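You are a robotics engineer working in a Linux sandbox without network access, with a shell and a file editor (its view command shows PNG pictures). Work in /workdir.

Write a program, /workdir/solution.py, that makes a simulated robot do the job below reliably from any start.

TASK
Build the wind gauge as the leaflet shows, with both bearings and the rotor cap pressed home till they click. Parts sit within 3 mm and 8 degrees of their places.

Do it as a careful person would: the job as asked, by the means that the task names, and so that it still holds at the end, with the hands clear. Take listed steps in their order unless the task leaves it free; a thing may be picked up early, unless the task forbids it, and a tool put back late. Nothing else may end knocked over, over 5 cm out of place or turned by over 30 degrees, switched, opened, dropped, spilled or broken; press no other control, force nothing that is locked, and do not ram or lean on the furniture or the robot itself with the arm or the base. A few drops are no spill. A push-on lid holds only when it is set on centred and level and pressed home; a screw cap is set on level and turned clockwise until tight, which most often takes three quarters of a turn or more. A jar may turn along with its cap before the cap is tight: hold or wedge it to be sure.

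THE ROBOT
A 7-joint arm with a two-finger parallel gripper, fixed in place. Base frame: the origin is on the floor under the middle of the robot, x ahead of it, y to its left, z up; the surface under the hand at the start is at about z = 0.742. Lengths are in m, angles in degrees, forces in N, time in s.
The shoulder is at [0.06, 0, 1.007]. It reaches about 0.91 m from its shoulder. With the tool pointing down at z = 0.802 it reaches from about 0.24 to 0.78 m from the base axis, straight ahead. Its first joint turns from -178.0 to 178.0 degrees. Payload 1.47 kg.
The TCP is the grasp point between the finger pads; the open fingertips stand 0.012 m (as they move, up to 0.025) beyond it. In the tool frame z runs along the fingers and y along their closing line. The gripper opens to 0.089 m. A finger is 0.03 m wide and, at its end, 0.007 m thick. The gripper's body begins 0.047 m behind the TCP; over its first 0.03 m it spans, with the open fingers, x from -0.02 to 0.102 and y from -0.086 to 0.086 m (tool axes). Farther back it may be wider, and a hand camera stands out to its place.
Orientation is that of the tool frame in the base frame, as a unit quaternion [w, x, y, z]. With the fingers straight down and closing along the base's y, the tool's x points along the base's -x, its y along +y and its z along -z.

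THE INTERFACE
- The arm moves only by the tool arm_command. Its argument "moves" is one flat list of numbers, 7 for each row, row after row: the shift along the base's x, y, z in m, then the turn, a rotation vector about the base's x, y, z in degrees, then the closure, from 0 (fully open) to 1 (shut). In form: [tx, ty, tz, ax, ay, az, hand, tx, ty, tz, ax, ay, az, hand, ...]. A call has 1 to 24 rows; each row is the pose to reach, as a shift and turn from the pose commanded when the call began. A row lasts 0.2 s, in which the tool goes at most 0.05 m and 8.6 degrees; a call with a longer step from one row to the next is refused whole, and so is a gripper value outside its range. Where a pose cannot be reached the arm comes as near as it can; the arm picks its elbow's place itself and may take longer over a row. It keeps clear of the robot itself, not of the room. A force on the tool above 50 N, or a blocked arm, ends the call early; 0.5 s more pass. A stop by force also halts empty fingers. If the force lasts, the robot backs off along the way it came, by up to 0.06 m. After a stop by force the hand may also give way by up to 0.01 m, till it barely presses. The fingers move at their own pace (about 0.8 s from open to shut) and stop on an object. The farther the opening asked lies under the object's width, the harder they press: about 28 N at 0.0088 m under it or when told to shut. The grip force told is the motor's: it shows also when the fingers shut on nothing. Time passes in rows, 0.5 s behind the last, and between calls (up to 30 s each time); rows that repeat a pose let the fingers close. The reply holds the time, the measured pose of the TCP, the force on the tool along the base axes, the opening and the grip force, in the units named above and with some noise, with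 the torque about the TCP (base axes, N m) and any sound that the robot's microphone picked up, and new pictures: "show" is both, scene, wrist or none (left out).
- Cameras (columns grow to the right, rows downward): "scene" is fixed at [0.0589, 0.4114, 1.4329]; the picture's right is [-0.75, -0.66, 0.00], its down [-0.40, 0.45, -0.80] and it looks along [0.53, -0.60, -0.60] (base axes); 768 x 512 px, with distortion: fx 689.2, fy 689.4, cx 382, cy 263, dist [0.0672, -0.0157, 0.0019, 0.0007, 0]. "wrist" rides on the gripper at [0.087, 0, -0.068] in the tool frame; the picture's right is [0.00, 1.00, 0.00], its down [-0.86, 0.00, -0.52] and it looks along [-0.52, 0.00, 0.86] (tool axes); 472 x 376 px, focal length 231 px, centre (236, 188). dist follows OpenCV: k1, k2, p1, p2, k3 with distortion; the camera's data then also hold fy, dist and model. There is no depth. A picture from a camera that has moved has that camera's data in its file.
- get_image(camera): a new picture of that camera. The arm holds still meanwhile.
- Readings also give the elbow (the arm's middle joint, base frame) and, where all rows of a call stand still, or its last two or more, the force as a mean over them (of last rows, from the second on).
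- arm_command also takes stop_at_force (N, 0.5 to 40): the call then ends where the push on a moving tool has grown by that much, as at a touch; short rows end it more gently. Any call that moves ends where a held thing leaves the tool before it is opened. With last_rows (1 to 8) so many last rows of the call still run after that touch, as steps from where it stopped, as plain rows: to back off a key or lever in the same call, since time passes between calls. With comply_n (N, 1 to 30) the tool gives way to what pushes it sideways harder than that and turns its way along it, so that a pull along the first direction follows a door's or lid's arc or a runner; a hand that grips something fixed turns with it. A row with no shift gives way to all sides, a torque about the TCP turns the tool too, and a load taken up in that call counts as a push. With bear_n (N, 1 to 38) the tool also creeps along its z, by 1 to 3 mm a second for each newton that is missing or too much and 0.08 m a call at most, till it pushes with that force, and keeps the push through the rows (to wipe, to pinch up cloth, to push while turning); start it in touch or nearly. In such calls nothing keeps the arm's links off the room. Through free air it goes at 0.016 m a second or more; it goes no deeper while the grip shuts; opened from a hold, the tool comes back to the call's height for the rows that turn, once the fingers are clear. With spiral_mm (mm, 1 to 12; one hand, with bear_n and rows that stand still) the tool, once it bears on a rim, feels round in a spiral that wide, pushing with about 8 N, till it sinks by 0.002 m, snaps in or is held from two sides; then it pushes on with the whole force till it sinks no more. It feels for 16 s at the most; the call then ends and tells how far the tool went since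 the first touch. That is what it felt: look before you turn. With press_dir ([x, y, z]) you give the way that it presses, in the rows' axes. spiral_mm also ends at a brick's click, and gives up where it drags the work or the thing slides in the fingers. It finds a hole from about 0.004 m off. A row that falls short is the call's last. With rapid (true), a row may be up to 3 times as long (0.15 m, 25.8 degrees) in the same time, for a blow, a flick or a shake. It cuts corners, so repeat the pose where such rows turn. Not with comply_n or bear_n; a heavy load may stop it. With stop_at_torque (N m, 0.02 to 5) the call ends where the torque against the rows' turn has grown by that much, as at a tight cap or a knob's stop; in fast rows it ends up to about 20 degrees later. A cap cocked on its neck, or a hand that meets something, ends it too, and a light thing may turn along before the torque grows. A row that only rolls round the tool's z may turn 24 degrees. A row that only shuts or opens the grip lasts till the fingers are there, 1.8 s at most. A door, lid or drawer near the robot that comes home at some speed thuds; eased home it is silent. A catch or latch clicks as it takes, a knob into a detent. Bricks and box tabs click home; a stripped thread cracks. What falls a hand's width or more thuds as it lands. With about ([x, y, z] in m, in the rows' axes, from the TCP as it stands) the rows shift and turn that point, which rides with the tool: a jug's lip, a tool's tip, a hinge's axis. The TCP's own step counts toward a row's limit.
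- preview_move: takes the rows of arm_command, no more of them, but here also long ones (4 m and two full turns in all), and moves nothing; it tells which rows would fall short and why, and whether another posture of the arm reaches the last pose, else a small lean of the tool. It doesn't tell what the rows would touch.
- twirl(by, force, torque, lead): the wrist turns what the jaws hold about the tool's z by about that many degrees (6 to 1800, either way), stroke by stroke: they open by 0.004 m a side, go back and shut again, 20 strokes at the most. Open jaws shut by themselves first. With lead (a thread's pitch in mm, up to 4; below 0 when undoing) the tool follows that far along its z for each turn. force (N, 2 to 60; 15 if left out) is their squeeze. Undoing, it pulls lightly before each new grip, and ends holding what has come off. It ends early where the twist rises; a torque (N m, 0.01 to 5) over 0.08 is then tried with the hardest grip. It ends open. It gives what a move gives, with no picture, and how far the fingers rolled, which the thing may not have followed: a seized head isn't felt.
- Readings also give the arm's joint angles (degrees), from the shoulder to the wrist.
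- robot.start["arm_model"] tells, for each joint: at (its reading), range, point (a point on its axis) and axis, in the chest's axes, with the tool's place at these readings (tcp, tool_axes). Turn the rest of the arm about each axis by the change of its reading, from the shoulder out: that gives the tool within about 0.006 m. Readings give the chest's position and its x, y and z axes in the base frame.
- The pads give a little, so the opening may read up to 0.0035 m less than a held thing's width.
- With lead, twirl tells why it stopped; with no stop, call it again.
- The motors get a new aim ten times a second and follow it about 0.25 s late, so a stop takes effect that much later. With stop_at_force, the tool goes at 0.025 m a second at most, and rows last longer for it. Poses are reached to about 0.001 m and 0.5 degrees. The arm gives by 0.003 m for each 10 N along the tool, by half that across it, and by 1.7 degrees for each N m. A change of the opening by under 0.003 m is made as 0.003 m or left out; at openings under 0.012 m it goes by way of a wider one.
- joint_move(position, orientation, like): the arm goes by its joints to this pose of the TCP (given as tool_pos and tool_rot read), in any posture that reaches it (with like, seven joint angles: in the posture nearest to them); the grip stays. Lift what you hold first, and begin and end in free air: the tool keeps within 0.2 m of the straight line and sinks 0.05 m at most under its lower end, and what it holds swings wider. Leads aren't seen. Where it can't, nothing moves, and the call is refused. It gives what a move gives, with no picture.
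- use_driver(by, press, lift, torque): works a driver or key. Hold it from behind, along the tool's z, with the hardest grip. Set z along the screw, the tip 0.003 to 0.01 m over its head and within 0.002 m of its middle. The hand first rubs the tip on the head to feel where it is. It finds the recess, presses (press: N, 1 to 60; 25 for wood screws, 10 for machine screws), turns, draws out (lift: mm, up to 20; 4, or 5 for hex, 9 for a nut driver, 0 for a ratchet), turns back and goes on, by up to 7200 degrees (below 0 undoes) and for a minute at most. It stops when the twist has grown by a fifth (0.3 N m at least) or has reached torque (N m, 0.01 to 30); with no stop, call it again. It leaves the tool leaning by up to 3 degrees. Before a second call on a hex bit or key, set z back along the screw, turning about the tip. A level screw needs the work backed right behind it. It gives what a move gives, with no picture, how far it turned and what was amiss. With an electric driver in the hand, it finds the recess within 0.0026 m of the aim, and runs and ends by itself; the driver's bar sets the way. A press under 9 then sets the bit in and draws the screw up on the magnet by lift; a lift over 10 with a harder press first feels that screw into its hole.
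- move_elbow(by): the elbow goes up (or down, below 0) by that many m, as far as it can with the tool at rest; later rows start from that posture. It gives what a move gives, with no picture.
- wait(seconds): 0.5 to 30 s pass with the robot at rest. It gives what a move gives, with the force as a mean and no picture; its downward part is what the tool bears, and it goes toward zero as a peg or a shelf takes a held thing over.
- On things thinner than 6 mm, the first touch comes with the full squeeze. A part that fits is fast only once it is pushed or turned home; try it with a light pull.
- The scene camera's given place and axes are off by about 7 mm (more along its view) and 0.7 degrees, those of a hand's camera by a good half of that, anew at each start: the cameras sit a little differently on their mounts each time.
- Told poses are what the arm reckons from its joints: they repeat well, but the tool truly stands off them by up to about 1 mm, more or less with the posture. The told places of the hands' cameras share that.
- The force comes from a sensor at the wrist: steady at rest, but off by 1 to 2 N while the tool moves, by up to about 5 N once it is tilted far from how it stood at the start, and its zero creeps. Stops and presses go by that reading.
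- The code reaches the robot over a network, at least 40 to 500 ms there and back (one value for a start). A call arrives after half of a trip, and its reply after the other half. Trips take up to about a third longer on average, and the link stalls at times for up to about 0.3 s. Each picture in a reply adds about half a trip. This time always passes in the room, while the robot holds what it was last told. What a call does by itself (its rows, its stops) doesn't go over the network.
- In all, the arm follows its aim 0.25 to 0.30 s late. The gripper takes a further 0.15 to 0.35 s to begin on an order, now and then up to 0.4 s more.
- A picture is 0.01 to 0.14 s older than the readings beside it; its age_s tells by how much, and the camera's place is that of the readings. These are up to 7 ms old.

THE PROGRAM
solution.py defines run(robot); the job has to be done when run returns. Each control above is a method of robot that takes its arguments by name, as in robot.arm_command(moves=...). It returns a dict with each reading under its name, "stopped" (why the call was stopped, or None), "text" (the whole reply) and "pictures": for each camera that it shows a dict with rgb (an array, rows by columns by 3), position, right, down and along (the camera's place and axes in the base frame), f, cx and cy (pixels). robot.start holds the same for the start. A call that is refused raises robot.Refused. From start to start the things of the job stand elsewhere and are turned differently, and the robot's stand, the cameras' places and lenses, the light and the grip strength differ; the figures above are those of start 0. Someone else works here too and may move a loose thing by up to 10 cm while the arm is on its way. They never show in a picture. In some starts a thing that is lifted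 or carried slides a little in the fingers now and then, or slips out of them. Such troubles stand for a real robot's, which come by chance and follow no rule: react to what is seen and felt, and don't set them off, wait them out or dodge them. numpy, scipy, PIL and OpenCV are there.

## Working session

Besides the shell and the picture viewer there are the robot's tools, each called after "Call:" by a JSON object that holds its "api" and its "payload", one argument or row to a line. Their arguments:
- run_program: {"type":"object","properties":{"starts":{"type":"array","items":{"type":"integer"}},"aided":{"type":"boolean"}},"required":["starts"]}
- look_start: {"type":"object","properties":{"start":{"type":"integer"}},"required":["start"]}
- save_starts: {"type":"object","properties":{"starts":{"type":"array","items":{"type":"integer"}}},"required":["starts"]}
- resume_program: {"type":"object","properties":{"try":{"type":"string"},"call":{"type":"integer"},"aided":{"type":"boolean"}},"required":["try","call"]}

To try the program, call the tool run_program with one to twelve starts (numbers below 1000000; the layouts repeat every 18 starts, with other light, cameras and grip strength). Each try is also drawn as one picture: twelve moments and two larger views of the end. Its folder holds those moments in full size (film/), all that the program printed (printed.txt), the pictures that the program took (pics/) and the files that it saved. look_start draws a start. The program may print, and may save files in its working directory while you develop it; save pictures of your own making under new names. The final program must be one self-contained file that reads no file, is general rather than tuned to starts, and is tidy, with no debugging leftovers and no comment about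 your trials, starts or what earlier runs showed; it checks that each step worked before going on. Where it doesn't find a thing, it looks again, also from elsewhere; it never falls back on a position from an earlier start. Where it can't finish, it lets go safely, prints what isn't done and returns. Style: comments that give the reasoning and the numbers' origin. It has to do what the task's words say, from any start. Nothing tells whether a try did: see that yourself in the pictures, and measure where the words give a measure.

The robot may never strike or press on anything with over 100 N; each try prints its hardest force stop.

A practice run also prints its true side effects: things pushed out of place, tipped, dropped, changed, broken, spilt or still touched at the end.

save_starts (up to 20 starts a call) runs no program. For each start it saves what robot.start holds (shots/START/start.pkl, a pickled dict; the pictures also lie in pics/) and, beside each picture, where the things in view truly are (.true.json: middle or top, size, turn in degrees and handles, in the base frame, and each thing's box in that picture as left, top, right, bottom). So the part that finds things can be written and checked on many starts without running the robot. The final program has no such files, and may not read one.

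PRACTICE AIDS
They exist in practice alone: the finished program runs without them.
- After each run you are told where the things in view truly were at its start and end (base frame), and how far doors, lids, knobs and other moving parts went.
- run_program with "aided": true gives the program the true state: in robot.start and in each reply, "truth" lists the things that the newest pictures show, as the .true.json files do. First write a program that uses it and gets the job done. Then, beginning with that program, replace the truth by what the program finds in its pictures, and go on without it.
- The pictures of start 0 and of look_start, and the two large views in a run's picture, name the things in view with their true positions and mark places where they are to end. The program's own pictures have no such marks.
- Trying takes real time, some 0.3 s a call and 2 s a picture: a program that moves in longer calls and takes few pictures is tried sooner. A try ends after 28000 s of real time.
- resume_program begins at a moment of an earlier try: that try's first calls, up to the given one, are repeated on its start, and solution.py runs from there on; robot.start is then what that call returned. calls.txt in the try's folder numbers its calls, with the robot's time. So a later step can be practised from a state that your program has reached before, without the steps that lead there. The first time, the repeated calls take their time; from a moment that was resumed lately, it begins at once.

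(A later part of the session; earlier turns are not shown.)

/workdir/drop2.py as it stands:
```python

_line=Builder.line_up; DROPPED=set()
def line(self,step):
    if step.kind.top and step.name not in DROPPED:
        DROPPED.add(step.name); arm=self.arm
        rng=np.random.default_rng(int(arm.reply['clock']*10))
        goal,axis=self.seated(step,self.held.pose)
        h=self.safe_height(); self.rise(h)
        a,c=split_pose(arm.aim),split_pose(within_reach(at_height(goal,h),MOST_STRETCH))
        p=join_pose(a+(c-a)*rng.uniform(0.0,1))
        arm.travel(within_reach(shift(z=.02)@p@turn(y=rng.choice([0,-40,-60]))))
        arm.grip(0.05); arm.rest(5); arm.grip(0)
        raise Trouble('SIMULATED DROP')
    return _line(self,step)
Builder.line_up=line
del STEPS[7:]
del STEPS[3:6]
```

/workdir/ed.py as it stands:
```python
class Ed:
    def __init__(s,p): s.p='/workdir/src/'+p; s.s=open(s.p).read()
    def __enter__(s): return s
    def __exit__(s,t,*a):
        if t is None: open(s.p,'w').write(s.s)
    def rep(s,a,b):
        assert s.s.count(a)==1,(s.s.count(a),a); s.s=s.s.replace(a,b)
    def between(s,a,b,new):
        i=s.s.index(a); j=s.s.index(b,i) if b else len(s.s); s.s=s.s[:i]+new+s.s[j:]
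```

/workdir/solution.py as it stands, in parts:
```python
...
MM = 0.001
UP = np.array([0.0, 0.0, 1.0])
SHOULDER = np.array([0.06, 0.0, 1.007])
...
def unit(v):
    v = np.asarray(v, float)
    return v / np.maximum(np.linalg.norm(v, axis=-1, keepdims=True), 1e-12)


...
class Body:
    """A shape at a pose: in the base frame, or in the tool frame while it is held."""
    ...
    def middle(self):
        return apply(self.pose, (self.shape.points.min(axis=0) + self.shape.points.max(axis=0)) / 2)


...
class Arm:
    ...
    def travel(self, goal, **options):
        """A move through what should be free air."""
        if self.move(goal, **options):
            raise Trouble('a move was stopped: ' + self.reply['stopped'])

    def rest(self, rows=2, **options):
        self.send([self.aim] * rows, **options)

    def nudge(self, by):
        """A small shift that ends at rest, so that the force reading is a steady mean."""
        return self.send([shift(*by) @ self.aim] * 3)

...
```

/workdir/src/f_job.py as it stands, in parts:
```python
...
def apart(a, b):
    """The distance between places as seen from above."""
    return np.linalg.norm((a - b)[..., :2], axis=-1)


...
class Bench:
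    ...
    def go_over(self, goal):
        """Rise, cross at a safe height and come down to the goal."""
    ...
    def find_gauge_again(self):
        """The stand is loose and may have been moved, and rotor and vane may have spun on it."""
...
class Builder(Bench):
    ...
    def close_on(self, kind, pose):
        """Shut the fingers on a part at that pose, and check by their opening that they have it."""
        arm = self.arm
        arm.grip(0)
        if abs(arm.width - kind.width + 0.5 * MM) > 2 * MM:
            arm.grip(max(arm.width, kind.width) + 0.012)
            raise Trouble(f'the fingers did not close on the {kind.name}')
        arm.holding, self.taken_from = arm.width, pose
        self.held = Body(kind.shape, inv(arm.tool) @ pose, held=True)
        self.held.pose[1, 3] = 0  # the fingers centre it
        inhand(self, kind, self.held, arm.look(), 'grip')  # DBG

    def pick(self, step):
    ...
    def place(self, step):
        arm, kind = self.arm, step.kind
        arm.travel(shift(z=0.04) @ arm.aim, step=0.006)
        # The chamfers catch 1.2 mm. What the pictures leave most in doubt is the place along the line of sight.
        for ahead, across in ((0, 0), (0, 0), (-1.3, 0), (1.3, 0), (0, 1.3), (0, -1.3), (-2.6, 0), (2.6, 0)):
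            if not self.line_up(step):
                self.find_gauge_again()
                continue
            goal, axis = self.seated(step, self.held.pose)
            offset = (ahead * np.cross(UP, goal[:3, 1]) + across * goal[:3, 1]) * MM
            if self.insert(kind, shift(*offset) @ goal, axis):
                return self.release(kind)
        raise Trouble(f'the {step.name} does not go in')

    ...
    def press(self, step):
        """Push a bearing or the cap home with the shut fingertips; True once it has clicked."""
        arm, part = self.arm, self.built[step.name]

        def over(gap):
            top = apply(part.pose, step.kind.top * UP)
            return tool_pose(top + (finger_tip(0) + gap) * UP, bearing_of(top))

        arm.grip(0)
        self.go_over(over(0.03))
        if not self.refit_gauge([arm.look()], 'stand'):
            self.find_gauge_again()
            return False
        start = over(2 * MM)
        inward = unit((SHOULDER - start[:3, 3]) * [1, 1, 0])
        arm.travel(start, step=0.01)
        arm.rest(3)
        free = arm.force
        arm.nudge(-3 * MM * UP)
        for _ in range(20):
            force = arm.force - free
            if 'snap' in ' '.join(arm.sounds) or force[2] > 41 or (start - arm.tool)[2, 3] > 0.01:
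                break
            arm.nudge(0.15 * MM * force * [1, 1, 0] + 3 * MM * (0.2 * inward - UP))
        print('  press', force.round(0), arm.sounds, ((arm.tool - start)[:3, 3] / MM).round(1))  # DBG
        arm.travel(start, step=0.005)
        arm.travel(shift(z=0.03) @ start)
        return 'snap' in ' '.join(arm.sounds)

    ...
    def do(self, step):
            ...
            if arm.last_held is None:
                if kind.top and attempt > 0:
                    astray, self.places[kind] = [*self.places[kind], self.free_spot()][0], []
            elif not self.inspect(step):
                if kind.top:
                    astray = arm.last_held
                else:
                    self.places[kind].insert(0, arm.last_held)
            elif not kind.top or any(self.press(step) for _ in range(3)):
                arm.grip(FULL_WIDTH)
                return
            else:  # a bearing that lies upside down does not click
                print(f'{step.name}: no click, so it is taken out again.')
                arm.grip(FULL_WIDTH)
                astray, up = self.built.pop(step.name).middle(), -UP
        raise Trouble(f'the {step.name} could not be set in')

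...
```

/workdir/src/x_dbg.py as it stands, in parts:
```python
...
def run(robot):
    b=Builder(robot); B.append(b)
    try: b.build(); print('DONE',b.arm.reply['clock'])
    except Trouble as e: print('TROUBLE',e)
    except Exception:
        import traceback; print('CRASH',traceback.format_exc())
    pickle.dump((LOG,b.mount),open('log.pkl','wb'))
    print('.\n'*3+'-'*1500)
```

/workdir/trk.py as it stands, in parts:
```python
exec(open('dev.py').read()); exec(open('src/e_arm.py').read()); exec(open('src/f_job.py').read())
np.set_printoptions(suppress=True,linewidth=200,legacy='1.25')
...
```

Call:
{"api": "run_program", "payload": {
  "starts": [221,222],
  "aided": true
}}

```text
start 221: the program ran to its end; ended at 1159 s after 438 calls; force stops 0; side effects: none; picture: runs/020_start221/film.png
truly, at the start (base frame, m): wind gauge arm middle [0.709, -0.061, 0.784], turned -87.0 degrees; rotor hub middle [0.714, 0.31, 0.777], turned -87.0 degrees; wind scoop middle [0.751, 0.221, 0.763], turned -87.0 degrees; wind scoop middle [0.676, 0.217, 0.763], turned -87.0 degrees; wind scoop middle [0.601, 0.213, 0.763], turned -87.0 degrees; wind vane middle [0.746, -0.347, 0.77], turned -93.0 degrees; tail fin middle [0.673, -0.326, 0.777], turned -93.0 degrees; sealed bearing middle [0.604, -0.302, 0.749], turned -93.0 degrees; sealed bearing middle [0.6, -0.377, 0.749], turned -93.0 degrees; rotor cap middle [0.614, 0.304, 0.75], turned -87.0 degrees
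truly, at the end (base frame, m): 
------------------------------------------------------------------------------------------------------------------------------------------------------------------------------------------------------------------------------------------------------------------------------------------------------------------------------------------------------------------------------------------------------------------------------------------------------------------------------------------------------------------------------------------------------------------------------------------------------------------------------------------------------------------------------------------------------------------------------------------------------------------------------------------------------------------------------------------------------------------------------------------------------------------------------------------------------------------------------------------------------------------------------------------------------------------------------------------------------------------------------------------------------------------------------------------------------------------------------------------------------------------------------------------------------------------------------------------------------------------------------------------------------------------------------------------------------------------------------------------------------------------------------------------------------------------------------------------------------------------------------------------------------------------------------------------------------------------------------------------------------------------------------------------------------------------------------------------------------------------------------------------------------------------------------------------------------------------------------------------------------------------------------------------------------------------------------------------------------------------------------------------------------------------------------------------------------------------------------------------------------------------------------------------------------------------------------------------------------------------------------------------------------------------------------------------------------------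---------------------------------------------------------------------------------------------------------------------------------------

start 222: the program ran to its end; ended at 478 s after 158 calls; force stops 0; side effects: wg bearing on the floor; picture: runs/020_start222/film.png
truly, at the start (base frame, m): wind gauge arm middle [0.666, -0.008, 0.78], turned -89.0 degrees; rotor hub middle [0.686, 0.362, 0.773], turned -89.0 degrees; wind scoop middle [0.72, 0.272, 0.759], turned -89.0 degrees; wind scoop middle [0.645, 0.271, 0.759], turned -89.0 degrees; wind scoop middle [0.57, 0.27, 0.759], turned -89.0 degrees; wind vane middle [0.703, -0.345, 0.766], turned -97.0 degrees; tail fin middle [0.631, -0.319, 0.774], turned -97.0 degrees; sealed bearing middle [0.564, -0.29, 0.745], turned -97.0 degrees; sealed bearing middle [0.555, -0.364, 0.745], turned -97.0 degrees; rotor cap middle [0.586, 0.361, 0.746], turned -89.0 degrees; rotor parts tray middle [0.637, 0.292, 0.751], turned -89.0 degrees
truly, at the end (base frame, m): wind gauge arm middle [0.666, -0.008, 0.78], turned -89.0 degrees; wind scoop middle [0.57, 0.27, 0.759], turned -89.0 degrees; wind vane middle [0.703, -0.345, 0.766], turned -97.0 degrees; tail fin middle [0.631, -0.319, 0.774], turned -97.0 degrees; sealed bearing middle [0.564, -0.29, 0.745], turned -97.0 degrees; wind gauge leaflet middle [0.896, -0.055, 0.867], turned -89.0 degrees; vane parts tray middle [0.634, -0.339, 0.751], turned -97.0 degrees; rotor parts tray middle [0.637, 0.292, 0.751], turned -89.0 degrees
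------------------------------------------------------------------------------------------------------------------------------------------------------------------------------------------------------------------------------------------------------------------------------------------------------------------------------------------------------------------------------------------------------------------------------------------------------------------------------------------------------------------------------------------------------------------------------------------------------------------------------------------------------------------------------------------------------------------------------------------------------------------------------------------------------------------------------------------------------------------------------------------------------------------------------------------------------------------------------------------------------------------------------------------------------------------------------------------------------------------------------------------------------------------------------------------------------------------------------------------------------------------------------------------------------------------------------------------------------------------------------------------------------------------------------------------------------------------------------------------------------------------------------------------------------------------------------------------------------------------------------------------------------------------------------------------------------------------------------------------------------------------------------------------------------------------------------------------------------------------------------------------------------------------------------------------------------------------------------------------------------------------------------------------------------------------------------------------------------------------------------------------------------------------------------------------------------------------------------------------------------------------------------------------------------------------------------------------------------------------------------------------------------------------------------------------------------------------------------------------------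---------------------------------------------------------------------------------------------------
```

```bash
cd /workdir && cat > story.sh <<'E'
#!/bin/bash
# story.sh file : the recovery lines only
grep -v '^      D' $1 | grep -E '^==|fallen|  turn|  tilt|^[A-Za-z ]+: |!!|FAILED|SHORT|press|DONE|TROUBLE|CRASH|Error|line ' | sed -E 's/ +/ /g; s/.*(press .*)/ \1/; s/\(the readings.*//; s/(FAILED|SHORT).*(\[[^]]*\]F\[[^]]*\])$/\1 \2/' | cut -c1-${2:-200}
E
chmod +x story.sh; ./story.sh runs/020_start221/printed.txt; ./story.sh runs/020_start222/printed.txt 600
```

```text
== rotor bearing 78.3
 !! 125.7 [0.4407, -0.2357, 0.9079] 0.0496 thud None []
rotor bearing: SIMULATED DROP.
 fallen [0.79, 0.65, 0.3, 0.3, 0.25] fallen [0.91, 0.07, 0.06, 0.05, 0.05]
 tilt 0 [ 0.099 -0.344 0.006]
 turn 2 [ 0. 0. -180.] [ 0. -0. 93.] [ 0. 0. 19.2] 0
 fallen [0.87, 0.77, 0.34, 0.3, 0.29]
 tilt 0 [-0.001 -0.18 0.006]
 press [ 2. 9. 42.] ['thud'] [ 0.8 11.8 -6. ]
 stand 0.72 1 [0.2 0.2] !! 542.0 [0.7037, 0.0585, 0.8643] 0.0 None stopped in row 3: the arm was blocked (hand on something outside); the commanded pose is now the measured one []
 press [ 0. 10. 41.] ['thud'] [ 1. 10.1 -1.6]
 press [ 2. 13. 29.] ['thud'] [ -2.4 23.3 -11.9]
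rotor bearing: no click, so it is taken out again.
 fallen [0.6, 0.47, 0.42, 0.29, 0.27] fallen [0.87, 0.37, 0.27, 0.21, 0.17]
 tilt 0 [-0.11 -0. 0.094]
 turn 52 [ -0. 0. -76.] [ 0. -0. 93.] [ 0. 0. 23.7] 180
 fallen [0.88, 0.74, 0.3, 0.3, 0.3] fallen [0.92, 0.79, 0.21, 0.21, 0.21] fallen [0.78, 0.74, 0.21, 0.18, 0.18] fallen [0.92, 0.77, 0.26, 0.24, 0.23] fallen [0.93, 0.07, 0.06, 0.05, 0.05] fallen [0.78
TROUBLE the bearing was not found again
== rotor bearing 70.9
 !! 111.9 [0.5274, -0.2176, 0.9021] 0.0502 thud, thud None []
 !! 113.7 [0.5274, -0.2176, 0.9021] 0.0502 thud None []
rotor bearing: SIMULATED DROP.
 fallen [0.79, 0.29, 0.29, 0.29, 0.28] fallen [0.87, 0.28, 0.25, 0.23, 0.21] fallen [0.66, 0.28, 0.23, 0.22, 0.18] fallen [0.9, 0.23, 0.22, 0.22, 0.21] fallen [0.75, 0.63, 0.28, 0.25, 0.25] fallen [0.83, 0.09, 0.08, 0.08, 0.07] fallen [0.67, 0.25, 0.25, 0.24, 0.23]rotor bearing: the bearing was not found again.
TROUBLE the bearing was not found again
```

```bash
cd /workdir && for d in runs/019_*; do grep -o 'press .*' $d/printed.txt | sed "s/press//; s/\['snap'\]//; s/  */ /g" | tr '\n' '|'; echo; done; grep -n -B1 -A1 'press' runs/020_start221/printed.txt | cut -c1-250; awk -F'[ :]+' '$0~/ 5[2-6][0-9]\.[0-9]/' runs/020_start221/calls.txt | head -3 | cut -c1-200
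```

```text
 [-2. 0. 20.] [ 0.1 0.2 -2.8]| [-1. 1. 29.] [-0.3 -0. -2.4]| [-2. 0. 20.] [-0.2 0.4 -3.8]|
 [-1. -1. 20.] [-0.1 0.5 -2.7]| [-1. 0. 19.] [-0.3 0.6 -3.1]| [-3. -1. 24.] [-1.3 1. -3.6]|
 [-1. -0. 24.] [ 0.6 0.6 -3. ]| [ 0. -0. 29.] [-0.7 -0.2 -3. ]| [-3. -1. 18.] [ 0.1 -0.3 -3.4]|
 [-2. -0. 20.] [ 0.2 -0.1 -1.7]| [-0. -0. 21.] [-0. -0.1 -2.2]| [-1. 0. 20.] [ 0.4 1.3 -3.1]|
 [-1. -1. 19.] [-0.1 -0.6 -3.2]| [-1. -0. 16.] [-0.7 -1. -4.3]| [-2. 0. 18.] [-1.1 -0.9 -4. ]|
 [ 0. -0. 19.] [ 0.2 -0.3 -2.2]| [-0. -0. 25.] [-0.6 -0.5 -1.9]| [-1. -0. 24.] [-1.9 -0.7 -3.3]|
 [-1. 0. 20.] [ 0.5 -0.6 -2.8]| [-2. 1. 23.] [-0.1 -0. -3. ]| [-1. -0. 24.] [-0.8 -0.1 -3.8]|
 [-2. -0. 28.] [-0. -0.4 -2.6]| [-1. 0. 22.] [-0.5 -0.1 -2.3]| [-2. 0. 18.] [-0.6 -0.4 -3.6]|
 [-3. 0. 24.] [-0.2 1.6 -1.6]| [-0. 1. 29.] [-0.2 0.3 -3.1]| [-3. 0. 21.] [-0.5 0.4 -3.8]|
 [-2. -0. 25.] [ 0.1 0.5 -1.8]| [-1. -0. 19.] [ 0.3 -0.3 -2.4]| [-2. -0. 15.] [-0.1 -0.3 -3.3]|
 [-2. -0. 24.] [ 1. -0.4 -2.2]| [-1. 2. 18.] [ 0. 0.3 -2.3]| [-2. 1. 19.] [ 0.6 -0. -3.1]|
 [-3. -1. 18.] [-0.2 -0.3 -3.4]| [-2. 1. 25.] [-0.6 0.2 -3. ]| [-2. 0. 19.] [-0.8 -0.1 -4.1]|
30-   stand 0.74 2 [0.3 0.2]   best [ 0.1 -0.3 -0.9] [-0.9 -0.3 -0. ] 0.95  result [ 0.5  0.1 -1. ][ 0.2 -1.2 -0. ] 0.96  T tilt 180 err [-0.  -0.7  0.9] 0.0
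31:   stand 0.74 1 [-0.3 -0.2]  press [ 2.  9. 42.] ['thud'] [ 0.8 11.8 -6. ]
32-   stand 0.72 1 [0.2 0.2]  !! 542.0 [0.7037, 0.0585, 0.8643] 0.0 None stopped in row 3: the arm was blocked (hand on something outside); the commanded pose is now the measured one []
33:  press [ 0. 10. 41.] ['thud'] [ 1.  10.1 -1.6]
34:   stand 0.76 1 [-0.1 -0.1]  press [ 2. 13. 29.] ['thud'] [ -2.4  23.3 -11.9]
35-rotor bearing: no click, so it is taken out again.
225 520.7 s arm_command
226 522.3 s arm_command
227 523.9 s arm_command
```

```bash
cd /workdir && python - <<'E'
from ed import Ed
with Ed('f_job.py') as e:
    e.between("        start = over(2 * MM)\n","        print('  press'",'''        start = over(2 * MM)
        inward, across = unit((SHOULDER - start[:3, 3]) * [1, 1, 0]), self.built['stand'].pose[:3, 1]
        arm.travel(start, step=0.01)
        arm.rest(3)
        free = arm.force
        arm.nudge(-3 * MM * UP)
        for _ in range(12):
            force = arm.force - free
            if 'snap' in ' '.join(arm.sounds) or force[2] > 40 or np.linalg.norm((start - arm.tool)[:3, 3]) > 8 * MM:
                break
            # The loaded arm creeps outward, which is made up for. Along the gauge the fingers do not give way:
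            # the housings overhang the plate, and their friction keeps the stand from tipping.
            arm.nudge(0.15 * MM * (force @ across) * across + (3 if force[2] < 30 else 1.5) * MM * (0.2 * inward - UP))
''')
    e.rep("any(self.press(step) for _ in range(3))","self.press(step) or self.press(step)")
    e.rep('''            self.find_gauge_again()
            return False
        start = over''','''            self.find_gauge_again()
            self.go_over(over(0.03))
        start = over''')
    e.rep('''        self.held.pose[1, 3] = 0  # the fingers centre it
''','''        self.held.pose[1, 3] = 0  # the fingers centre it
        self.places[kind] = [place for place in self.places[kind] if apart(place, Body(kind.shape, pose).middle()) > 0.03]
''')
E
sed -i 's/rng.choice(\[0,-40,-60\])/rng.choice([0,-12,-20])/' drop2.py
cat src/[a-fx]_*.py drop2.py > solution.py; python -c "import solution"
```

```text
(no output)
```

Call:
{"api": "run_program", "payload": {
  "starts": [221,222,223,224],
  "aided": true
}}

```text
start 221: the program ran to its end; ended at 2295 s after 968 calls; force stops 0; side effects: none; picture: runs/021_start221/film.png
truly, at the start (base frame, m): wind gauge arm middle [0.709, -0.061, 0.784], turned -87.0 degrees; rotor hub middle [0.714, 0.31, 0.777], turned -87.0 degrees; wind scoop middle [0.751, 0.221, 0.763], turned -87.0 degrees; wind scoop middle [0.676, 0.217, 0.763], turned -87.0 degrees; wind scoop middle [0.601, 0.213, 0.763], turned -87.0 degrees; wind vane middle [0.746, -0.347, 0.77], turned -93.0 degrees; tail fin middle [0.673, -0.326, 0.777], turned -93.0 degrees; sealed bearing middle [0.604, -0.302, 0.749], turned -93.0 degrees; sealed bearing middle [0.6, -0.377, 0.749], turned -93.0 degrees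; rotor cap middle [0.614, 0.304, 0.75], turned -87.0 degrees
truly, at the end (base frame, m): wind gauge arm middle [0.709, -0.061, 0.784], turned -87.0 degrees; rotor hub middle [0.703, 0.049, 0.844], turned -87.0 degrees; wind scoop middle [0.751, 0.221, 0.763], turned -87.0 degrees; wind scoop middle [0.676, 0.217, 0.763], turned -87.0 degrees; wind scoop middle [0.601, 0.213, 0.763], turned -87.0 degrees; wind vane middle [0.746, -0.347, 0.77], turned -93.0 degrees; tail fin middle [0.673, -0.326, 0.777], turned -93.0 degrees; sealed bearing middle [0.715, -0.171, 0.832], turned -72.0 degrees; rotor cap middle [0.703, 0.049, 0.875], turned 101.0 degrees; rotor parts tray middle [0.668, 0.237, 0.755], turned -87.0 degrees; wind gauge leaflet middle [0.917, -0.11, 0.871], turned -86.0 degrees; washing basket middle [0.929, 0.287, 0.783], turned -87.0 degrees; teal t-shirt middle [0.938, 0.297, 0.777], its own corners (two of the hem, then the upper outer ends) [[0.857, 0.297, 0.744], [0.932, 0.319, 0.743], [0.959, 0.2, 0.743], [0.873, 0.367, 0.745]], the middle of its top edge [1.032, 0.249, 0.743], 17% lying open; vane parts tray middle [0.676, -0.346, 0.755], turned -93.0 degrees
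 . [ 0.1 -0.9 -0.8]F[-0.3 -0.1  1.9] [ 0.6 -0.6 -0.8]F[-1.2 -1.   5.3]
  fallen [1.0, 0.97, 0.65, 0.64, 0.64]  fallen [0.03]
  tilt 0 [-0.    -0.18   0.007]
  found [1.0]  T tilt 0 err [ 0.  -0.   0.9] 0.0
  grasp -9 0 [0.398, 0.588] [0.044, 0.069]
  near 0.89  T tilt 0 err [ 0.1 -0.3  0.7] 0.0
  near 0.72  T tilt 0 err [ 0.  -0.2  0.5] 0.0
  T tilt 0 err [-0.  -0.5  0.5] 0.0
   stand 0.66 1 [-0.1  0.1]   hub 0.67 1 [-0.1 -0.1]   best [-0.  -0.  -0.1] [-0.   0.9  0. ] 0.93  T tilt 1 err [-0.2 -0.2  1. ] 0.0
   stand 0.7 2 [ 0.  -0.1]   hub 0.64 2 [0. 0.]   best [ 0.   0.1 -0.1] [0.  0.1 0. ] 0.92  T tilt 1 err [-0.5 -0.5  1.2] -0.0
  in  . . . . . . [ 1.2 -0.   0.8]F[-0.8  0.1  3. ] [1.3 0.1 0.8]F[-0.6  0.2  4. ]
   stand 0.78 2 [-0.  -0.5]   hub 0.8 2 [0.2 0.4]   best [0.1 0.3 0.4] [-1.6 -1.9 -0. ] 0.76  result [-0.   0.4  0.7][ 1.9 -2.3 -0. ] 0.79  T tilt 0 err [-0.   0.1  1.4] -0.0
   stand 0.76 1 [ 0.1 -0. ]  press [-2.  0. 20.] ['thud', 'snap'] [-0.4 -0.5 -3.6]
DONE 2295.0
.
.
.
---------------------------------------------------------------------------------------------------------------------------------------------------------------------------------------------------------------------------------------------------------------------------------------------------------------------------------------------------------------------------------------------------------------------------------------------------------------------------------------------------------------------------------------------------------------------------------------------------------------------------------------------------------------------------------------------------------------------------------------------------------------------------------------------------------------------------------------------------------------------------------------------------------------------------------------------------------------------------------------------------------------------------------------------------------------------------------------------------------------------------------------------------------------------------------------------------------------------------------------------------------------------------------------------------------------------------------------------------------------------------------------------------------------------------------------------------------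---------------------------------------------------------------------------------------------------

start 222: the program ran to its end; ended at 4422 s after 1499 calls; force stops 0; side effects: none; picture: runs/021_start222/film.png
truly, at the start (base frame, m): wind gauge arm middle [0.666, -0.008, 0.78], turned -89.0 degrees; rotor hub middle [0.686, 0.362, 0.773], turned -89.0 degrees; wind scoop middle [0.72, 0.272, 0.759], turned -89.0 degrees; wind scoop middle [0.645, 0.271, 0.759], turned -89.0 degrees; wind scoop middle [0.57, 0.27, 0.759], turned -89.0 degrees; wind vane middle [0.703, -0.345, 0.766], turned -97.0 degrees; tail fin middle [0.631, -0.319, 0.774], turned -97.0 degrees; sealed bearing middle [0.564, -0.29, 0.745], turned -97.0 degrees; sealed bearing middle [0.555, -0.364, 0.745], turned -97.0 degrees; rotor cap middle [0.586, 0.361, 0.746], turned -89.0 degrees; rotor parts tray middle [0.637, 0.292, 0.751], turned -89.0 degrees
truly, at the end (base frame, m): wind gauge arm middle [0.666, -0.008, 0.78], turned -89.0 degrees; rotor hub middle [0.697, 0.358, 0.773], turned -82.0 degrees; wind scoop middle [0.74, 0.271, 0.759], turned -83.0 degrees; wind scoop middle [0.666, 0.263, 0.759], turned -82.0 degrees; wind scoop middle [0.593, 0.254, 0.759], turned -82.0 degrees; wind vane middle [0.703, -0.345, 0.766], turned -97.0 degrees; tail fin middle [0.631, -0.319, 0.774], turned -97.0 degrees; sealed bearing middle [0.592, 0.141, 0.749], turned -88.0 degrees; sealed bearing middle [0.664, 0.102, 0.828], turned 101.0 degrees; rotor cap middle [0.597, 0.344, 0.746], turned -83.0 degrees; rotor parts tray middle [0.655, 0.283, 0.751], turned -83.0 degrees; wind gauge leaflet middle [0.896, -0.055, 0.867], turned -89.0 degrees;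 washing basket middle [0.902, 0.331, 0.779], turned -89.0 degrees; teal t-shirt middle [0.911, 0.341, 0.773], its own corners (two of the hem, then the upper outer ends) [[0.83, 0.344, 0.74], [0.906, 0.364, 0.74], [0.93, 0.243, 0.739], [0.849, 0.413, 0.741]], the middle of its top edge [1.004, 0.29, 0.74], 17% lying open
. 91.] [ 5.  -0.  18.7] 90
  near 0.94  T tilt 90 err [-0.2  0.4  0.3] 0.0
  !! 4411.4 [0.5812, 0.1409, 0.7752] 0.0414 None stopped in row 1: the force on the tool changed by as much as was asked; the commanded pose now lies on the row's line, as far along as the tool got []
Picking up the bearing: something is in the way of the fingers.
vane bearing: the bearing could not be stood upright.
      D wind gauge arm [0.666, -0.008, 0.78] -89.0 0
      D rotor hub [0.697, 0.358, 0.773] -82.0 2
      D wind scoop [0.74, 0.271, 0.759] -83.0 0
      D wind scoop [0.666, 0.263, 0.759] -82.0 4
      D wind scoop [0.593, 0.254, 0.759] -82.0 6
      D wind vane [0.703, -0.345, 0.766] -97.0 2
      D tail fin [0.631, -0.319, 0.774] -97.0 0
      D sealed bearing [0.592, 0.141, 0.749] -88.0 90
      D sealed bearing [0.664, 0.102, 0.828] 101.0 0
      D rotor cap [0.597, 0.344, 0.746] -83.0 0
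      D rotor parts tray [0.655, 0.283, 0.751] -83.0 0
TROUBLE the vane bearing could not be set in
.
.
.
------------------------------------------------------------------------------------------------------------------------------------------------------------------------------------------------------------------------------------------------------------------------------------------------------------------------------------------------------------------------------------------------------------------------------------------------------------------------------------------------------------------------------------------------------------------------------------------------------------------------------------------------------------------------------------------------------------------------------------------------------------------------------------------------------------------------------------------------------------------------------------------------------------------------------------------------------------------------------------------------------------------------------------------------------------------------------------------------------------------------------------------------------------------------------------------------------------------------------------------------------------------------------------------------------------------------------------------------------------------------------------------------------------------------------------------------------------------------------------------------------------------------------------------------------------

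start 223: the program ran to its end; ended at 1749 s after 870 calls; force stops 0; side effects: none; picture: runs/021_start223/film.png
truly, at the start (base frame, m): wind gauge arm middle [0.653, -0.196, 0.778], turned -93.0 degrees; rotor hub middle [0.697, 0.173, 0.771], turned -93.0 degrees; wind scoop middle [0.725, 0.08, 0.757], turned -93.0 degrees; wind scoop middle [0.65, 0.084, 0.757], turned -93.0 degrees; wind scoop middle [0.575, 0.088, 0.757], turned -93.0 degrees; wind vane middle [0.682, -0.529, 0.764], turned -104.0 degrees; tail fin middle [0.614, -0.494, 0.772], turned -104.0 degrees; sealed bearing middle [0.551, -0.458, 0.743], turned -104.0 degrees; sealed bearing middle [0.532, -0.531, 0.743], turned -104.0 degrees; rotor cap middle [0.597, 0.178, 0.744], turned -93.0 degrees
truly, at the end (base frame, m): wind gauge arm middle [0.653, -0.196, 0.778], turned -93.0 degrees; rotor hub middle [0.659, -0.086, 0.838], turned -93.0 degrees; wind scoop middle [0.725, 0.08, 0.757], turned -93.0 degrees; wind scoop middle [0.65, 0.084, 0.757], turned -93.0 degrees; wind scoop middle [0.572, 0.087, 0.757], turned -97.0 degrees; wind vane middle [0.682, -0.529, 0.764], turned -104.0 degrees; tail fin middle [0.614, -0.494, 0.772], turned -104.0 degrees; sealed bearing middle [0.648, -0.306, 0.826], turned -175.0 degrees; rotor cap middle [0.659, -0.086, 0.87], turned -46.0 degrees; rotor parts tray middle [0.643, 0.105, 0.749], turned -93.0 degrees; wind gauge leaflet middle [0.88, -0.271, 0.865], turned -92.0 degrees; washing basket middle [0.909, 0.142, 0.777], turned -92.0 degrees; teal t-shirt middle [0.919, 0.152, 0.771], its own corners (two of the hem, then the upper outer ends) [[0.838, 0.16, 0.738], [0.915, 0.175, 0.738], [0.931, 0.053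, 0.737], [0.861, 0.227, 0.739]], the middle of its top edge [1.008, 0.095, 0.738], 17% lying open
-0.3  0.   1.3] [-0.2  0.7 -0.1]F[-1.5  0.8  5.8]
  fallen [0.98, 0.38, 0.36, 0.35, 0.28]  T tilt 0 err [-0.6 -0.3  0.3] 0.0
  tilt 0 [-0.001 -0.181  0.007]
  found [0.94]  T tilt 0 err [-0.4 -0.   0.6] 0.0
  grasp -9 0 [0.377, 0.547] [0.048, 0.069]
  near 0.92  T tilt 0 err [-0.5 -0.2  0.8] 0.0
  near 0.83  T tilt 0 err [-0.7  0.   0.8] 0.0
  T tilt 0 err [-0.6 -0.5  0.8] 0.0
   stand 0.71 1 [-0.2  0.2]   hub 0.79 1 [-0.1 -0.1]   best [0.  0.2 0.1] [ 0.   0.9 -0. ] 0.9  T tilt 0 err [ 0.3 -0.4  0.2] -0.0
   stand 0.74 2 [-0. -0.]   hub 0.79 2 [-0. -0.]   best [-0.  0. -0.] [-0.   0.3  0. ] 0.91  T tilt 1 err [-0.3 -0.6 -0.1] -0.0
  in  . . . . . . [ 0.2 -0.4  0.5]F[ 0.  -0.   2.2] [ 0.2 -0.2  0.4]F[-0.1 -0.1  4.8]
   stand 0.76 2 [0.2 0. ]   hub 0.92 2 [0.  0.2]   best [ 0.2 -0.   0.3] [-1.5 -1.4  0. ] 0.72  result [0.2 0.5 0.6][ 1.6 -1.7 -0. ] 0.74  T tilt 0 err [-0.  -0.5  0. ] -0.0
   stand 0.7 1 [-0.1 -0.8]  press [-0.  1. 15.] ['thud', 'snap'] [-0.9  0.6 -3.4]
DONE 1749.3
.
.
.
------------------------------------------------------------------------------------------------------------------------------------------------------------------------------------------------------------------------------------------------------------------------------------------------------------------------------------------------------------------------------------------------------------------------------------------------------------------------------------------------------------------------------------------------------------------------------------------------------------------------------------------------------------------------------------------------------------------------------------------------------------------------------------------------------------------------------------------------------------------------------------------------------------------------------------------------------------------------------------------------------------------------------------------------------------------------------------------------------------------------------------------------------------------------------------------------------------------------------------------------------------------------------------------------------------------------------------------------------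------------------------------------------------------------------------------------------------------------------------------------------------------------------------------------------------------

start 224: the program ran to its end; ended at 2048 s after 936 calls; force stops 0; side effects: none; picture: runs/021_start224/film.png
truly, at the start (base frame, m): wind gauge arm middle [0.692, 0.028, 0.783], turned -82.0 degrees; rotor hub middle [0.663, 0.398, 0.777], turned -82.0 degrees; wind scoop middle [0.708, 0.312, 0.762], turned -82.0 degrees; wind scoop middle [0.634, 0.302, 0.762], turned -82.0 degrees; wind scoop middle [0.56, 0.291, 0.762], turned -82.0 degrees; wind vane middle [0.775, -0.247, 0.769], turned -84.0 degrees; tail fin middle [0.699, -0.237, 0.777], turned -85.0 degrees; sealed bearing middle [0.628, -0.224, 0.748], turned -85.0 degrees; sealed bearing middle [0.635, -0.299, 0.748], turned -85.0 degrees; rotor cap middle [0.564, 0.383, 0.749], turned -82.0 degrees
truly, at the end (base frame, m): wind gauge arm middle [0.692, 0.028, 0.783], turned -82.0 degrees; rotor hub middle [0.676, 0.137, 0.844], turned -82.0 degrees; wind scoop middle [0.708, 0.312, 0.762], turned -82.0 degrees; wind scoop middle [0.634, 0.302, 0.762], turned -82.0 degrees; wind scoop middle [0.556, 0.289, 0.762], turned -88.0 degrees; wind vane middle [0.775, -0.247, 0.769], turned -84.0 degrees; tail fin middle [0.699, -0.237, 0.777], turned -85.0 degrees; sealed bearing middle [0.708, -0.081, 0.831], turned 150.0 degrees; rotor cap middle [0.676, 0.137, 0.875], turned 119.0 degrees; rotor parts tray middle [0.624, 0.321, 0.754], turned -82.0 degrees; wind gauge leaflet middle [0.927, -0.026, 0.87], turned -84.0 degrees; washing basket middle [0.88, 0.394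, 0.782], turned -82.0 degrees; teal t-shirt middle [0.887, 0.406, 0.777], its own corners (two of the hem, then the upper outer ends) [[0.806, 0.399, 0.743], [0.879, 0.427, 0.743], [0.918, 0.311, 0.743], [0.816, 0.469, 0.744]], the middle of its top edge [0.985, 0.367, 0.743], 17% lying open; vane parts tray middle [0.706, -0.257, 0.754], turned -85.0 degrees
-0.0
  in  . . . . . . . [0.2 0.1 0.8]F[-0.9 -0.3  3. ]
  fallen [0.98, 0.82, 0.53, 0.52, 0.39]  T tilt 0 err [0.2 0.3 0.5] -0.0
  tilt 1 [-0.    -0.18   0.008]
  found [0.93, 0.0]  T tilt 0 err [0.1 0.3 0.7] 0.0
  grasp 0 0 [0.378, 0.571] [0.046, 0.069]
  near 0.93  T tilt 0 err [0.1 0.4 0.7] 0.0
  near 0.88  T tilt 0 err [0.  0.3 0.5] 0.0
  T tilt 0 err [-0.1  1.2 -0.5] 0.0
   stand 0.72 1 [-0.2 -0.1]   hub 0.77 1 [-0.2  0.1]   best [0.  0.2 0. ] [-0.   0.9 -0. ] 0.86  T tilt 1 err [-0.1  0.5  0. ] -0.0
   stand 0.74 2 [-0.2 -0.1]   hub 0.75 2 [-0.  0.]   best [-0.  -0.2 -0. ] [-0.   0.5 -0. ] 0.89  T tilt 1 err [-0.8  0.7 -0.2] -0.0
  in  . . . . . [0.5 0.3 1.4]F[ 0.  -0.1  2.6] [0.2 0.2 1.3]F[ 0.8 -0.1  4.4]
   stand 0.78 2 [ 0.3 -0.1]   hub 0.84 2 [0.1 0.3]   best [-0.5  0.7  0.6] [-1.9 -2.6 -0. ] 0.78  result [-0.4  0.   0.9][ 2.4 -2.6 -0. ] 0.81  T tilt 0 err [0.3 0.9 0.1] -0.0
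   stand 0.77 1 [ 0.  -0.2]  press [-1. -0. 17.] ['thud', 'snap'] [-0.3  0.2 -3.8]
DONE 2048.3
.
.
.
------------------------------------------------------------------------------------------------------------------------------------------------------------------------------------------------------------------------------------------------------------------------------------------------------------------------------------------------------------------------------------------------------------------------------------------------------------------------------------------------------------------------------------------------------------------------------------------------------------------------------------------------------------------------------------------------------------------------------------------------------------------------------------------------------------------------------------------------------------------------------------------------------------------------------------------------------------------------------------------------------------------------------------------------------------------------------------------------------------------------------------------------------------------------------------------------------------------------------------------------------------------------------------------------------------------------------------------------------------------------------------------------------------------------------------------------------------------------------------------------------------------------------------------------------------
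```

```bash
cd /workdir && sed -i "s/'-'\*1500/'-'*3000/" src/x_dbg.py; cat > story.sh <<'E'
#!/bin/bash
# story.sh file : the recovery lines only
grep -v '^      D' $1 | grep -E '^==|fallen|  turn|^  tilt|^[A-Za-z ]+: |!!|FAILED|SHORT|press|DONE|TROUBLE|CRASH|Error|line [0-9]' | sed -E 's/ +/ /g; s/.*(press .*)/ \1/; s/\(the readings.*//; s/None stopped in row.*asked.*/touch/; s/(FAILED|SHORT).*(\[[^]]*\]F\[[^]]*\])$/\1 \2/; s/fallen \[([0-9.]+)(, [0-9.]+)?[^]]*\]/f\1\2/g; s/ -?0\.0$//; /thud None/d' | cut -c1-${2:-200} | tr '\n' '|' | sed 's/|==/\n==/g; s/| f/\n f/g'; echo
E
for s in 221 222; do ./story.sh runs/021_start$s/printed.txt; done
```

```text
== rotor bearing 78.8|rotor bearing: SIMULATED DROP.
 f0.75, 0.3 f0.74, 0.06 T tilt 90 err [-0.1 0.2 0.6]| tilt 90 [-0.12 -0.099 0.015]| turn 10 [ 0. -0. 156.] [ 0. -0. 93.] [-0. -0. 18.7] 90
 f0.73, 0.71 T tilt 90 err [-0.6 -0.4 0.8]| tilt 90 [ 0. -0.182 0.015]| turn 15 [-30. -1. 91.] [60. 3. 93.] [-10. 0. 23.7] 0
 f0.88, 0.75 T tilt 180 err [-0. 0.1 0.7]| tilt 0 [-0. -0.18 0.007]| press [-2. 2. 36.] ['thud'] [-0.4 3.7 -3.3]| press [-1. 2. 36.] ['thud'] [-0.6 3.6 -3.3]|rotor bearing: no click, so it is taken out again.
 f0.78, 0.57 f0.81, 0.09 f0.85, 0.29 T tilt 180 err [-0.7 -0.5 0.9]| tilt 0 [-0.11 -0. 0.094]| turn 53 [ -0. 0. -56.] [ 0. -0. 93.] [-0. 0. 23.7] 180
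 f0.87, 0.72 T tilt 180 err [ 0.1 -0.1 0.7]| tilt 0 [ 0. -0.18 0.007]| turn 98 [ 69. -11. 81.] [-20. -1. 93.] [-10. -0. 22.2] 90
 f0.73, 0.68 T tilt 90 err [ 0.3 -0.1 0.9]| tilt 91 [-0.001 -0.18 0.015]| turn 29 [ 30. 2. -87.] [60. 3. 93.] [-10. 0. 23.4] 1
 f0.88, 0.72 T tilt 0 err [-0.2 -0.1 0.4]| tilt 0 [ 0. -0.18 0.007]| press [-1. 1. 16.] ['thud', 'snap'] [-0.9 0. -2.5]
== vane bearing 1293.5|vane bearing: SIMULATED DROP.
 f0.9, 0.33 f0.86, 0.1 T tilt 0 err [-0.3 0. 0.9]| tilt 1 [ 0.149 -0.071 0.007]| turn 16 [ 0. 0. -160.] [ 0. -0. 93.] [-10. 0. 19.2] 1| !! 1489.3 [0.6357, -0.2172, 0.7774] 0.0416 touch|Picking up the bearing: something is in the way of the fingers.
 f0.86, 0.26 T tilt 0 err [-0.3 -0. 0.8]| tilt 0 [ 0.149 -0.071 0.007]| turn 21 [10. -2. 80.] [10. 1. 93.] [-5. 0. 20.9] 0
 f0.86, 0.39 T tilt 0 err [-0.1 -0.2 0.5]| tilt 0 [ 0.001 -0.18 0.007]| press [-0. 1. 16.] ['thud, thud', 'snap'] [-0.4 0.5 -3.2]
== hub 1789.4
== cap 1887.8|cap: SIMULATED DROP.
 f0.95, 0.38 T tilt 0 err [ 0.1 -1. 0.6]| tilt 0 [-0.35 -0.073 0.011]| turn 3 [ -0. 0. -83.] [ 0. -0. 93.] [ 5. 0. 19.2] 0
 f1.0, 0.97 f0.03| tilt 0 [-0. -0.18 0.007]| press [-2. 0. 20.] ['thud', 'snap'] [-0.4 -0.5 -3.6]|DONE 2295.0|
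== rotor bearing 67.8|rotor bearing: SIMULATED DROP.
 f0.79, 0.75 f0.78, 0.17 T tilt 90 err [ 0.2 -0.4 0.2]| tilt 90 [-0.078 -0.077 0.015]| turn 15 [ -1. -10. -3.] [10. 0. 91.] [ 0. 0. 18.7] 90
 f0.79, 0.72 T tilt 90 err [-0.4 -0.3 0.4]| tilt 90 [ 0. -0.184 0.015]| turn 32 [ 30. -0. -90.] [60. 1. 91.] [-10. -0. 23.7] 0
 f0.89, 0.71 T tilt 0 err [-0.4 -0.5 0.1]| tilt 0 [-0. -0.18 0.007]| press [-2. -0. 26.] ['snap'] [-0.3 0.6 -2.8]
== vane bearing 561.2|vane bearing: SIMULATED DROP.
 f0.27, 0.26 f0.61, 0.47 f0.3, 0.17vane bearing: a move was refused (it found no way there; nothing moved).
 f0.28, 0.27 f0.61, 0.51 f0.54, 0.24 f0.42, 0.18 f0.96, 0.66 f0.71, 0.19 T tilt 90 err [0.3 0. 0.4]| tilt 90 [-0.175 -0.072 0.015]| turn 11 [-0. -0. 1.] [ 0. -0. 91.] [ 0. -0. 18.7] 90|Picking up the bearing: the fingers did not close on the bearing.
 f0.66, 0.35 T tilt 90 err [-0.9 0.1 0.1]| tilt 89 [-0.173 -0.073 0.015]| turn 45 [ 1. -40. 2.] [40. 0. 91.] [ 0. 0. 19.6] 89| !! 1157.0 [0.5776, 0.1624, 0.766] 0.0414 touch|Picking up the bearing: the fingers did not close on the bearing.
 f0.65, 0.3 T tilt 90 err [ 0.2 -0.8 0.7]| tilt 90 [-0.17 -0.073 0.015]| turn 66 [-0. 10. 1.] [-10. -0. 91.] [ 5. 0. 18.7] 90|Picking up the bearing: the fingers did not close on the bearing.
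 f0.67, 0.3 T tilt 90 err [0.2 0.1 0.2]| tilt 90 [-0.169 -0.073 0.015]| turn 85 [ 1. -60. 1.] [60. 1. 91.] [-5. 0. 18.7] 90|Picking up the bearing: the fingers did not close on the bearing.
 f0.69, 0.3 T tilt 90 err [-0.1 -0.5 0.3]| tilt 90 [-0.168 -0.073 0.015]| turn 109 [ 0. -20. 1.] [20. 0. 91.] [ 5. 0. 18.7] 90|Picking up the bearing: the fingers did not close on the bearing.
 f0.67, 0.34 T tilt 90 err [0.2 0. 0. ]| tilt 90 [-0.167 -0.073 0.015]| turn 146 [-0. 10. 2.] [-10. -0. 91.] [ 5. 0. 18.7] 90|Picking up the bearing: the fingers did not close on the bearing.
 f0.71, 0.3 T tilt 90 err [ 0.1 -0.4 0.5]| tilt 91 [-0.164 -0.073 0.015]| turn 159 [ 2. -60. 2.] [60. 1. 91.] [-5. 0. 18.7] 89|Picking up the bearing: the fingers did not close on the bearing.
 f0.74, 0.36 T tilt 90 err [ 0.2 -0.5 0.3]| tilt 91 [-0.158 -0.073 0.015]| turn 201 [ 0. -10. 1.] [10. 0. 91.] [ 5. -0. 18.7] 89|Picking up the bearing: the fingers did not close on the bearing.|vane bearing: the bearing could not be stood upright.
 f0.28, 0.26 f0.61, 0.48 f0.9, 0.22 f0.48, 0.28 f0.71, 0.59 f0.76, 0.12 T tilt 90 err [-0. 0.2 0.7]| tilt 90 [-0.15 -0.072 0.015]| turn 29 [ 0. -10. 2.] [10. 0. 91.] [ 5. 0. 18.7] 90| !! 2027.0 [0.5827, 0.1401, 0.7748] 0.0422 touch|Picking up the bearing: something is in the way of the fingers.
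 f0.78, 0.31 T tilt 90 err [-0.3 0.4 0.2]| tilt 90 [-0.15 -0.072 0.015]| turn 58 [-0. 10. 2.] [-10. -0. 91.] [ 5. -0. 18.7] 90| !! 2107.4 [0.5909, 0.1418, 0.7754] 0.0422 touch|Picking up the bearing: something is in the way of the fingers.
 f0.82, 0.3 T tilt 90 err [-0.2 0.4 0.3]| tilt 90 [-0.15 -0.072 0.015]| turn 69 [ 3. -60. 2.] [60. 1. 91.] [-5. 0. 18.7] 90| !! 2189.2 [0.5601, 0.1405, 0.7743] 0.0422 touch|Picking up the bearing: something is in the way of the fingers.
 f0.77, 0.3 T tilt 90 err [-0.4 0.5 0.1]| tilt 90 [-0.15 -0.072 0.015]| turn 101 [ 1. -30. 2.] [30. 0. 91.] [ 5. 0. 20.6] 90| !! 2274.5 [0.5693, 0.1397, 0.7772] 0.0422 touch|Picking up the bearing: something is in the way of the fingers.
 f0.79, 0.3 T tilt 90 err [-0.1 0.5 0.3]| tilt 90 [-0.15 -0.072 0.015]| turn 136 [-0. 10. 2.] [-10. -0. 91.] [ 5. -0. 18.7] 90| !! 2356.2 [0.592, 0.1421, 0.7752] 0.0414 touch|Picking up the bearing: something is in the way of the fingers.
 f0.78, 0.3 T tilt 90 err [-0.1 0.4 0.2]| tilt 90 [-0.15 -0.072 0.015]| turn 146 [ 2. -50. 2.] [50. 1. 91.] [-5. -0. 18.7] 90| !! 2437.3 [0.5685, 0.1398, 0.7763] 0.0422 touch|Picking up the bearing: something is in the way of the fingers.
 f0.8, 0.3 T tilt 90 err [-0.5 0.4 0. ]| tilt 90 [-0.15 -0.073 0.015]| turn 184 [-0. -0. 2.] [ 0. -0. 91.] [-5. 0. 18.7] 90| !! 2525.9 [0.5967, 0.1424, 0.7729] 0.0422 touch|Picking up the bearing: something is in the way of the fingers.
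 f0.78, 0.29 T tilt 90 err [-0.2 0.4 0.1]| tilt 90 [-0.15 -0.072 0.015]| turn 196 [ 2. -60. 2.] [60. 1. 91.] [-5. -0. 18.7] 90| !! 2607.7 [0.5593, 0.1405, 0.7743] 0.0422 touch|Picking up the bearing: something is in the way of the fingers.|vane bearing: the bearing could not be stood upright.
 f0.27, 0.27 f0.68, 0.51 f0.91, 0.29 f0.31, 0.22 f0.96, 0.74 f0.74, 0.1 T tilt 90 err [-0.1 0.3 0.4]| tilt 90 [-0.15 -0.072 0.015]| turn 35 [-0. 10. 2.] [-10. -0. 91.] [ 5. 0. 18.7] 90| !! 2921.7 [0.5914, 0.1418, 0.7751] 0.0422 touch|Picking up the bearing: something is in the way of the fingers.
 f0.78, 0.29 T tilt 90 err [-0.1 0.5 0.3]| tilt 90 [-0.15 -0.072 0.015]| turn 53 [ 1. -30. 2.] [30. 0. 91.] [ 5. 0. 20.6] 90| !! 3002.4 [0.5688, 0.1401, 0.7772] 0.0414 touch|Picking up the bearing: something is in the way of the fingers.
 f0.77, 0.3 T tilt 90 err [-0.1 0.3 0.7]| tilt 90 [-0.15 -0.072 0.015]| turn 86 [ 2. -60. 2.] [60. 1. 91.] [-5. -0. 18.7] 90| !! 3088.9 [0.5608, 0.1411, 0.7733] 0.0426 touch|Picking up the bearing: something is in the way of the fingers.
 f0.75, 0.4 T tilt 90 err [-0.3 0.6 -0. ]| tilt 89 [-0.15 -0.072 0.015]| turn 95 [ 0. -10. 2.] [10. 0. 91.] [ 5. 0. 18.7] 89| !! 3175.1 [0.5822, 0.1409, 0.775] 0.0426 touch|Picking up the bearing: something is in the way of the fingers.
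 f0.81, 0.3 T tilt 90 err [-0.2 0.4 0.2]| tilt 90 [-0.15 -0.072 0.015]| turn 136 [-0. 10. 2.] [-10. -0. 91.] [ 5. 0. 18.7] 90| !! 3255.9 [0.5914, 0.1409, 0.7752] 0.0422 touch|Picking up the bearing: something is in the way of the fingers.
 f0.77, 0.37 T tilt 90 err [-0.2 0.4 0.2]| tilt 90 [-0.15 -0.072 0.015]| turn 153 [ 2. -50. 2.] [50. 1. 91.] [-5. 0. 18.7] 90| !! 3337.9 [0.567, 0.1401, 0.7759] 0.0426 touch|Picking up the bearing: something is in the way of the fingers.
 f0.78, 0.3 T tilt 90 err [-0.4 0.5 0. ]| tilt 90 [-0.15 -0.072 0.015]| turn 189 [ 1. -20. 2.] [20. 0. 91.] [ 5. -0. 18.7] 90| !! 3422.0 [0.5761, 0.1407, 0.7762] 0.0422 touch|Picking up the bearing: something is in the way of the fingers.
 f0.78, 0.47 T tilt 90 err [-0.2 0.4 0.3]| tilt 90 [-0.15 -0.072 0.015]| turn 213 [ 2. -60. 2.] [60. 1. 91.] [-5. 0. 18.7] 90| !! 3504.2 [0.5584, 0.1415, 0.7745] 0.0414 touch|Picking up the bearing: something is in the way of the fingers.|vane bearing: the bearing could not be stood upright.
 f0.27, 0.25 f0.69, 0.52 f0.94, 0.21 f0.48, 0.26 f0.96, 0.72 f0.79, 0.21 T tilt 90 err [-0.1 0.5 0.4]| tilt 90 [-0.15 -0.072 0.015]| turn 34 [-0. -0. 2.] [ 0. -0. 91.] [-5. 0. 18.7] 90| !! 3822.4 [0.5979, 0.1418, 0.7729] 0.0422 touch|Picking up the bearing: something is in the way of the fingers.
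 f0.78, 0.3 T tilt 90 err [-0.2 0.5 0.1]| tilt 90 [-0.15 -0.072 0.015]| turn 67 [ 1. -40. 2.] [40. 0. 91.] [-0. 0. 19.6] 90| !! 3903.6 [0.5678, 0.1409, 0.7774] 0.0426 touch|Picking up the bearing: something is in the way of the fingers.
 f0.77, 0.3 T tilt 90 err [-0.2 0.4 0.1]| tilt 90 [-0.15 -0.072 0.015]| turn 84 [-0. 10. 2.] [-10. -0. 91.] [ 5. -0. 18.7] 90| !! 3989.8 [0.5913, 0.1428, 0.7749] 0.0422 touch|Picking up the bearing: something is in the way of the fingers.
 f0.77, 0.3 T tilt 90 err [-0.2 0.4 0.3]| tilt 90 [-0.15 -0.072 0.015]| turn 105 [ 2. -60. 2.] [60. 1. 91.] [-5. 0. 18.7] 90| !! 4073.9 [0.5603, 0.14, 0.7742] 0.0414 touch|Picking up the bearing: something is in the way of the fingers.
 f0.76, 0.3 T tilt 90 err [-0.2 0.3 0.2]| tilt 90 [-0.15 -0.072 0.015]| turn 128 [ 1. -20. 1.] [20. 0. 91.] [ 5. 0. 18.7] 90| !! 4162.9 [0.5768, 0.1417, 0.7767] 0.0422 touch|Picking up the bearing: something is in the way of the fingers.
 f0.74, 0.3 T tilt 90 err [-0.2 0.6 0.1]| tilt 90 [-0.15 -0.072 0.015]| turn 166 [-0. 10. 2.] [-10. -0. 91.] [ 5. -0. 18.7] 90| !! 4243.5 [0.5916, 0.1404, 0.7749] 0.0426 touch|Picking up the bearing: something is in the way of the fingers.
 f0.79, 0.45 T tilt 90 err [-0.3 0.5 0.2]| tilt 91 [-0.15 -0.072 0.015]| turn 175 [ 2. -60. 2.] [60. 1. 91.] [-5. 0. 18.7] 89| !! 4325.9 [0.5558, 0.1396, 0.7742] 0.0422 touch|Picking up the bearing: something is in the way of the fingers.
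 f0.77, 0.29 T tilt 90 err [-0.4 0.5 0. ]| tilt 90 [-0.15 -0.072 0.015]| turn 206 [ 0. -10. 2.] [10. 0. 91.] [ 5. -0. 18.7] 90| !! 4411.4 [0.5812, 0.1409, 0.7752] 0.0414 touch|Picking up the bearing: something is in the way of the fingers.|vane bearing: the bearing could not be stood upright.|TROUBLE the vane bearing could not be set in|
```

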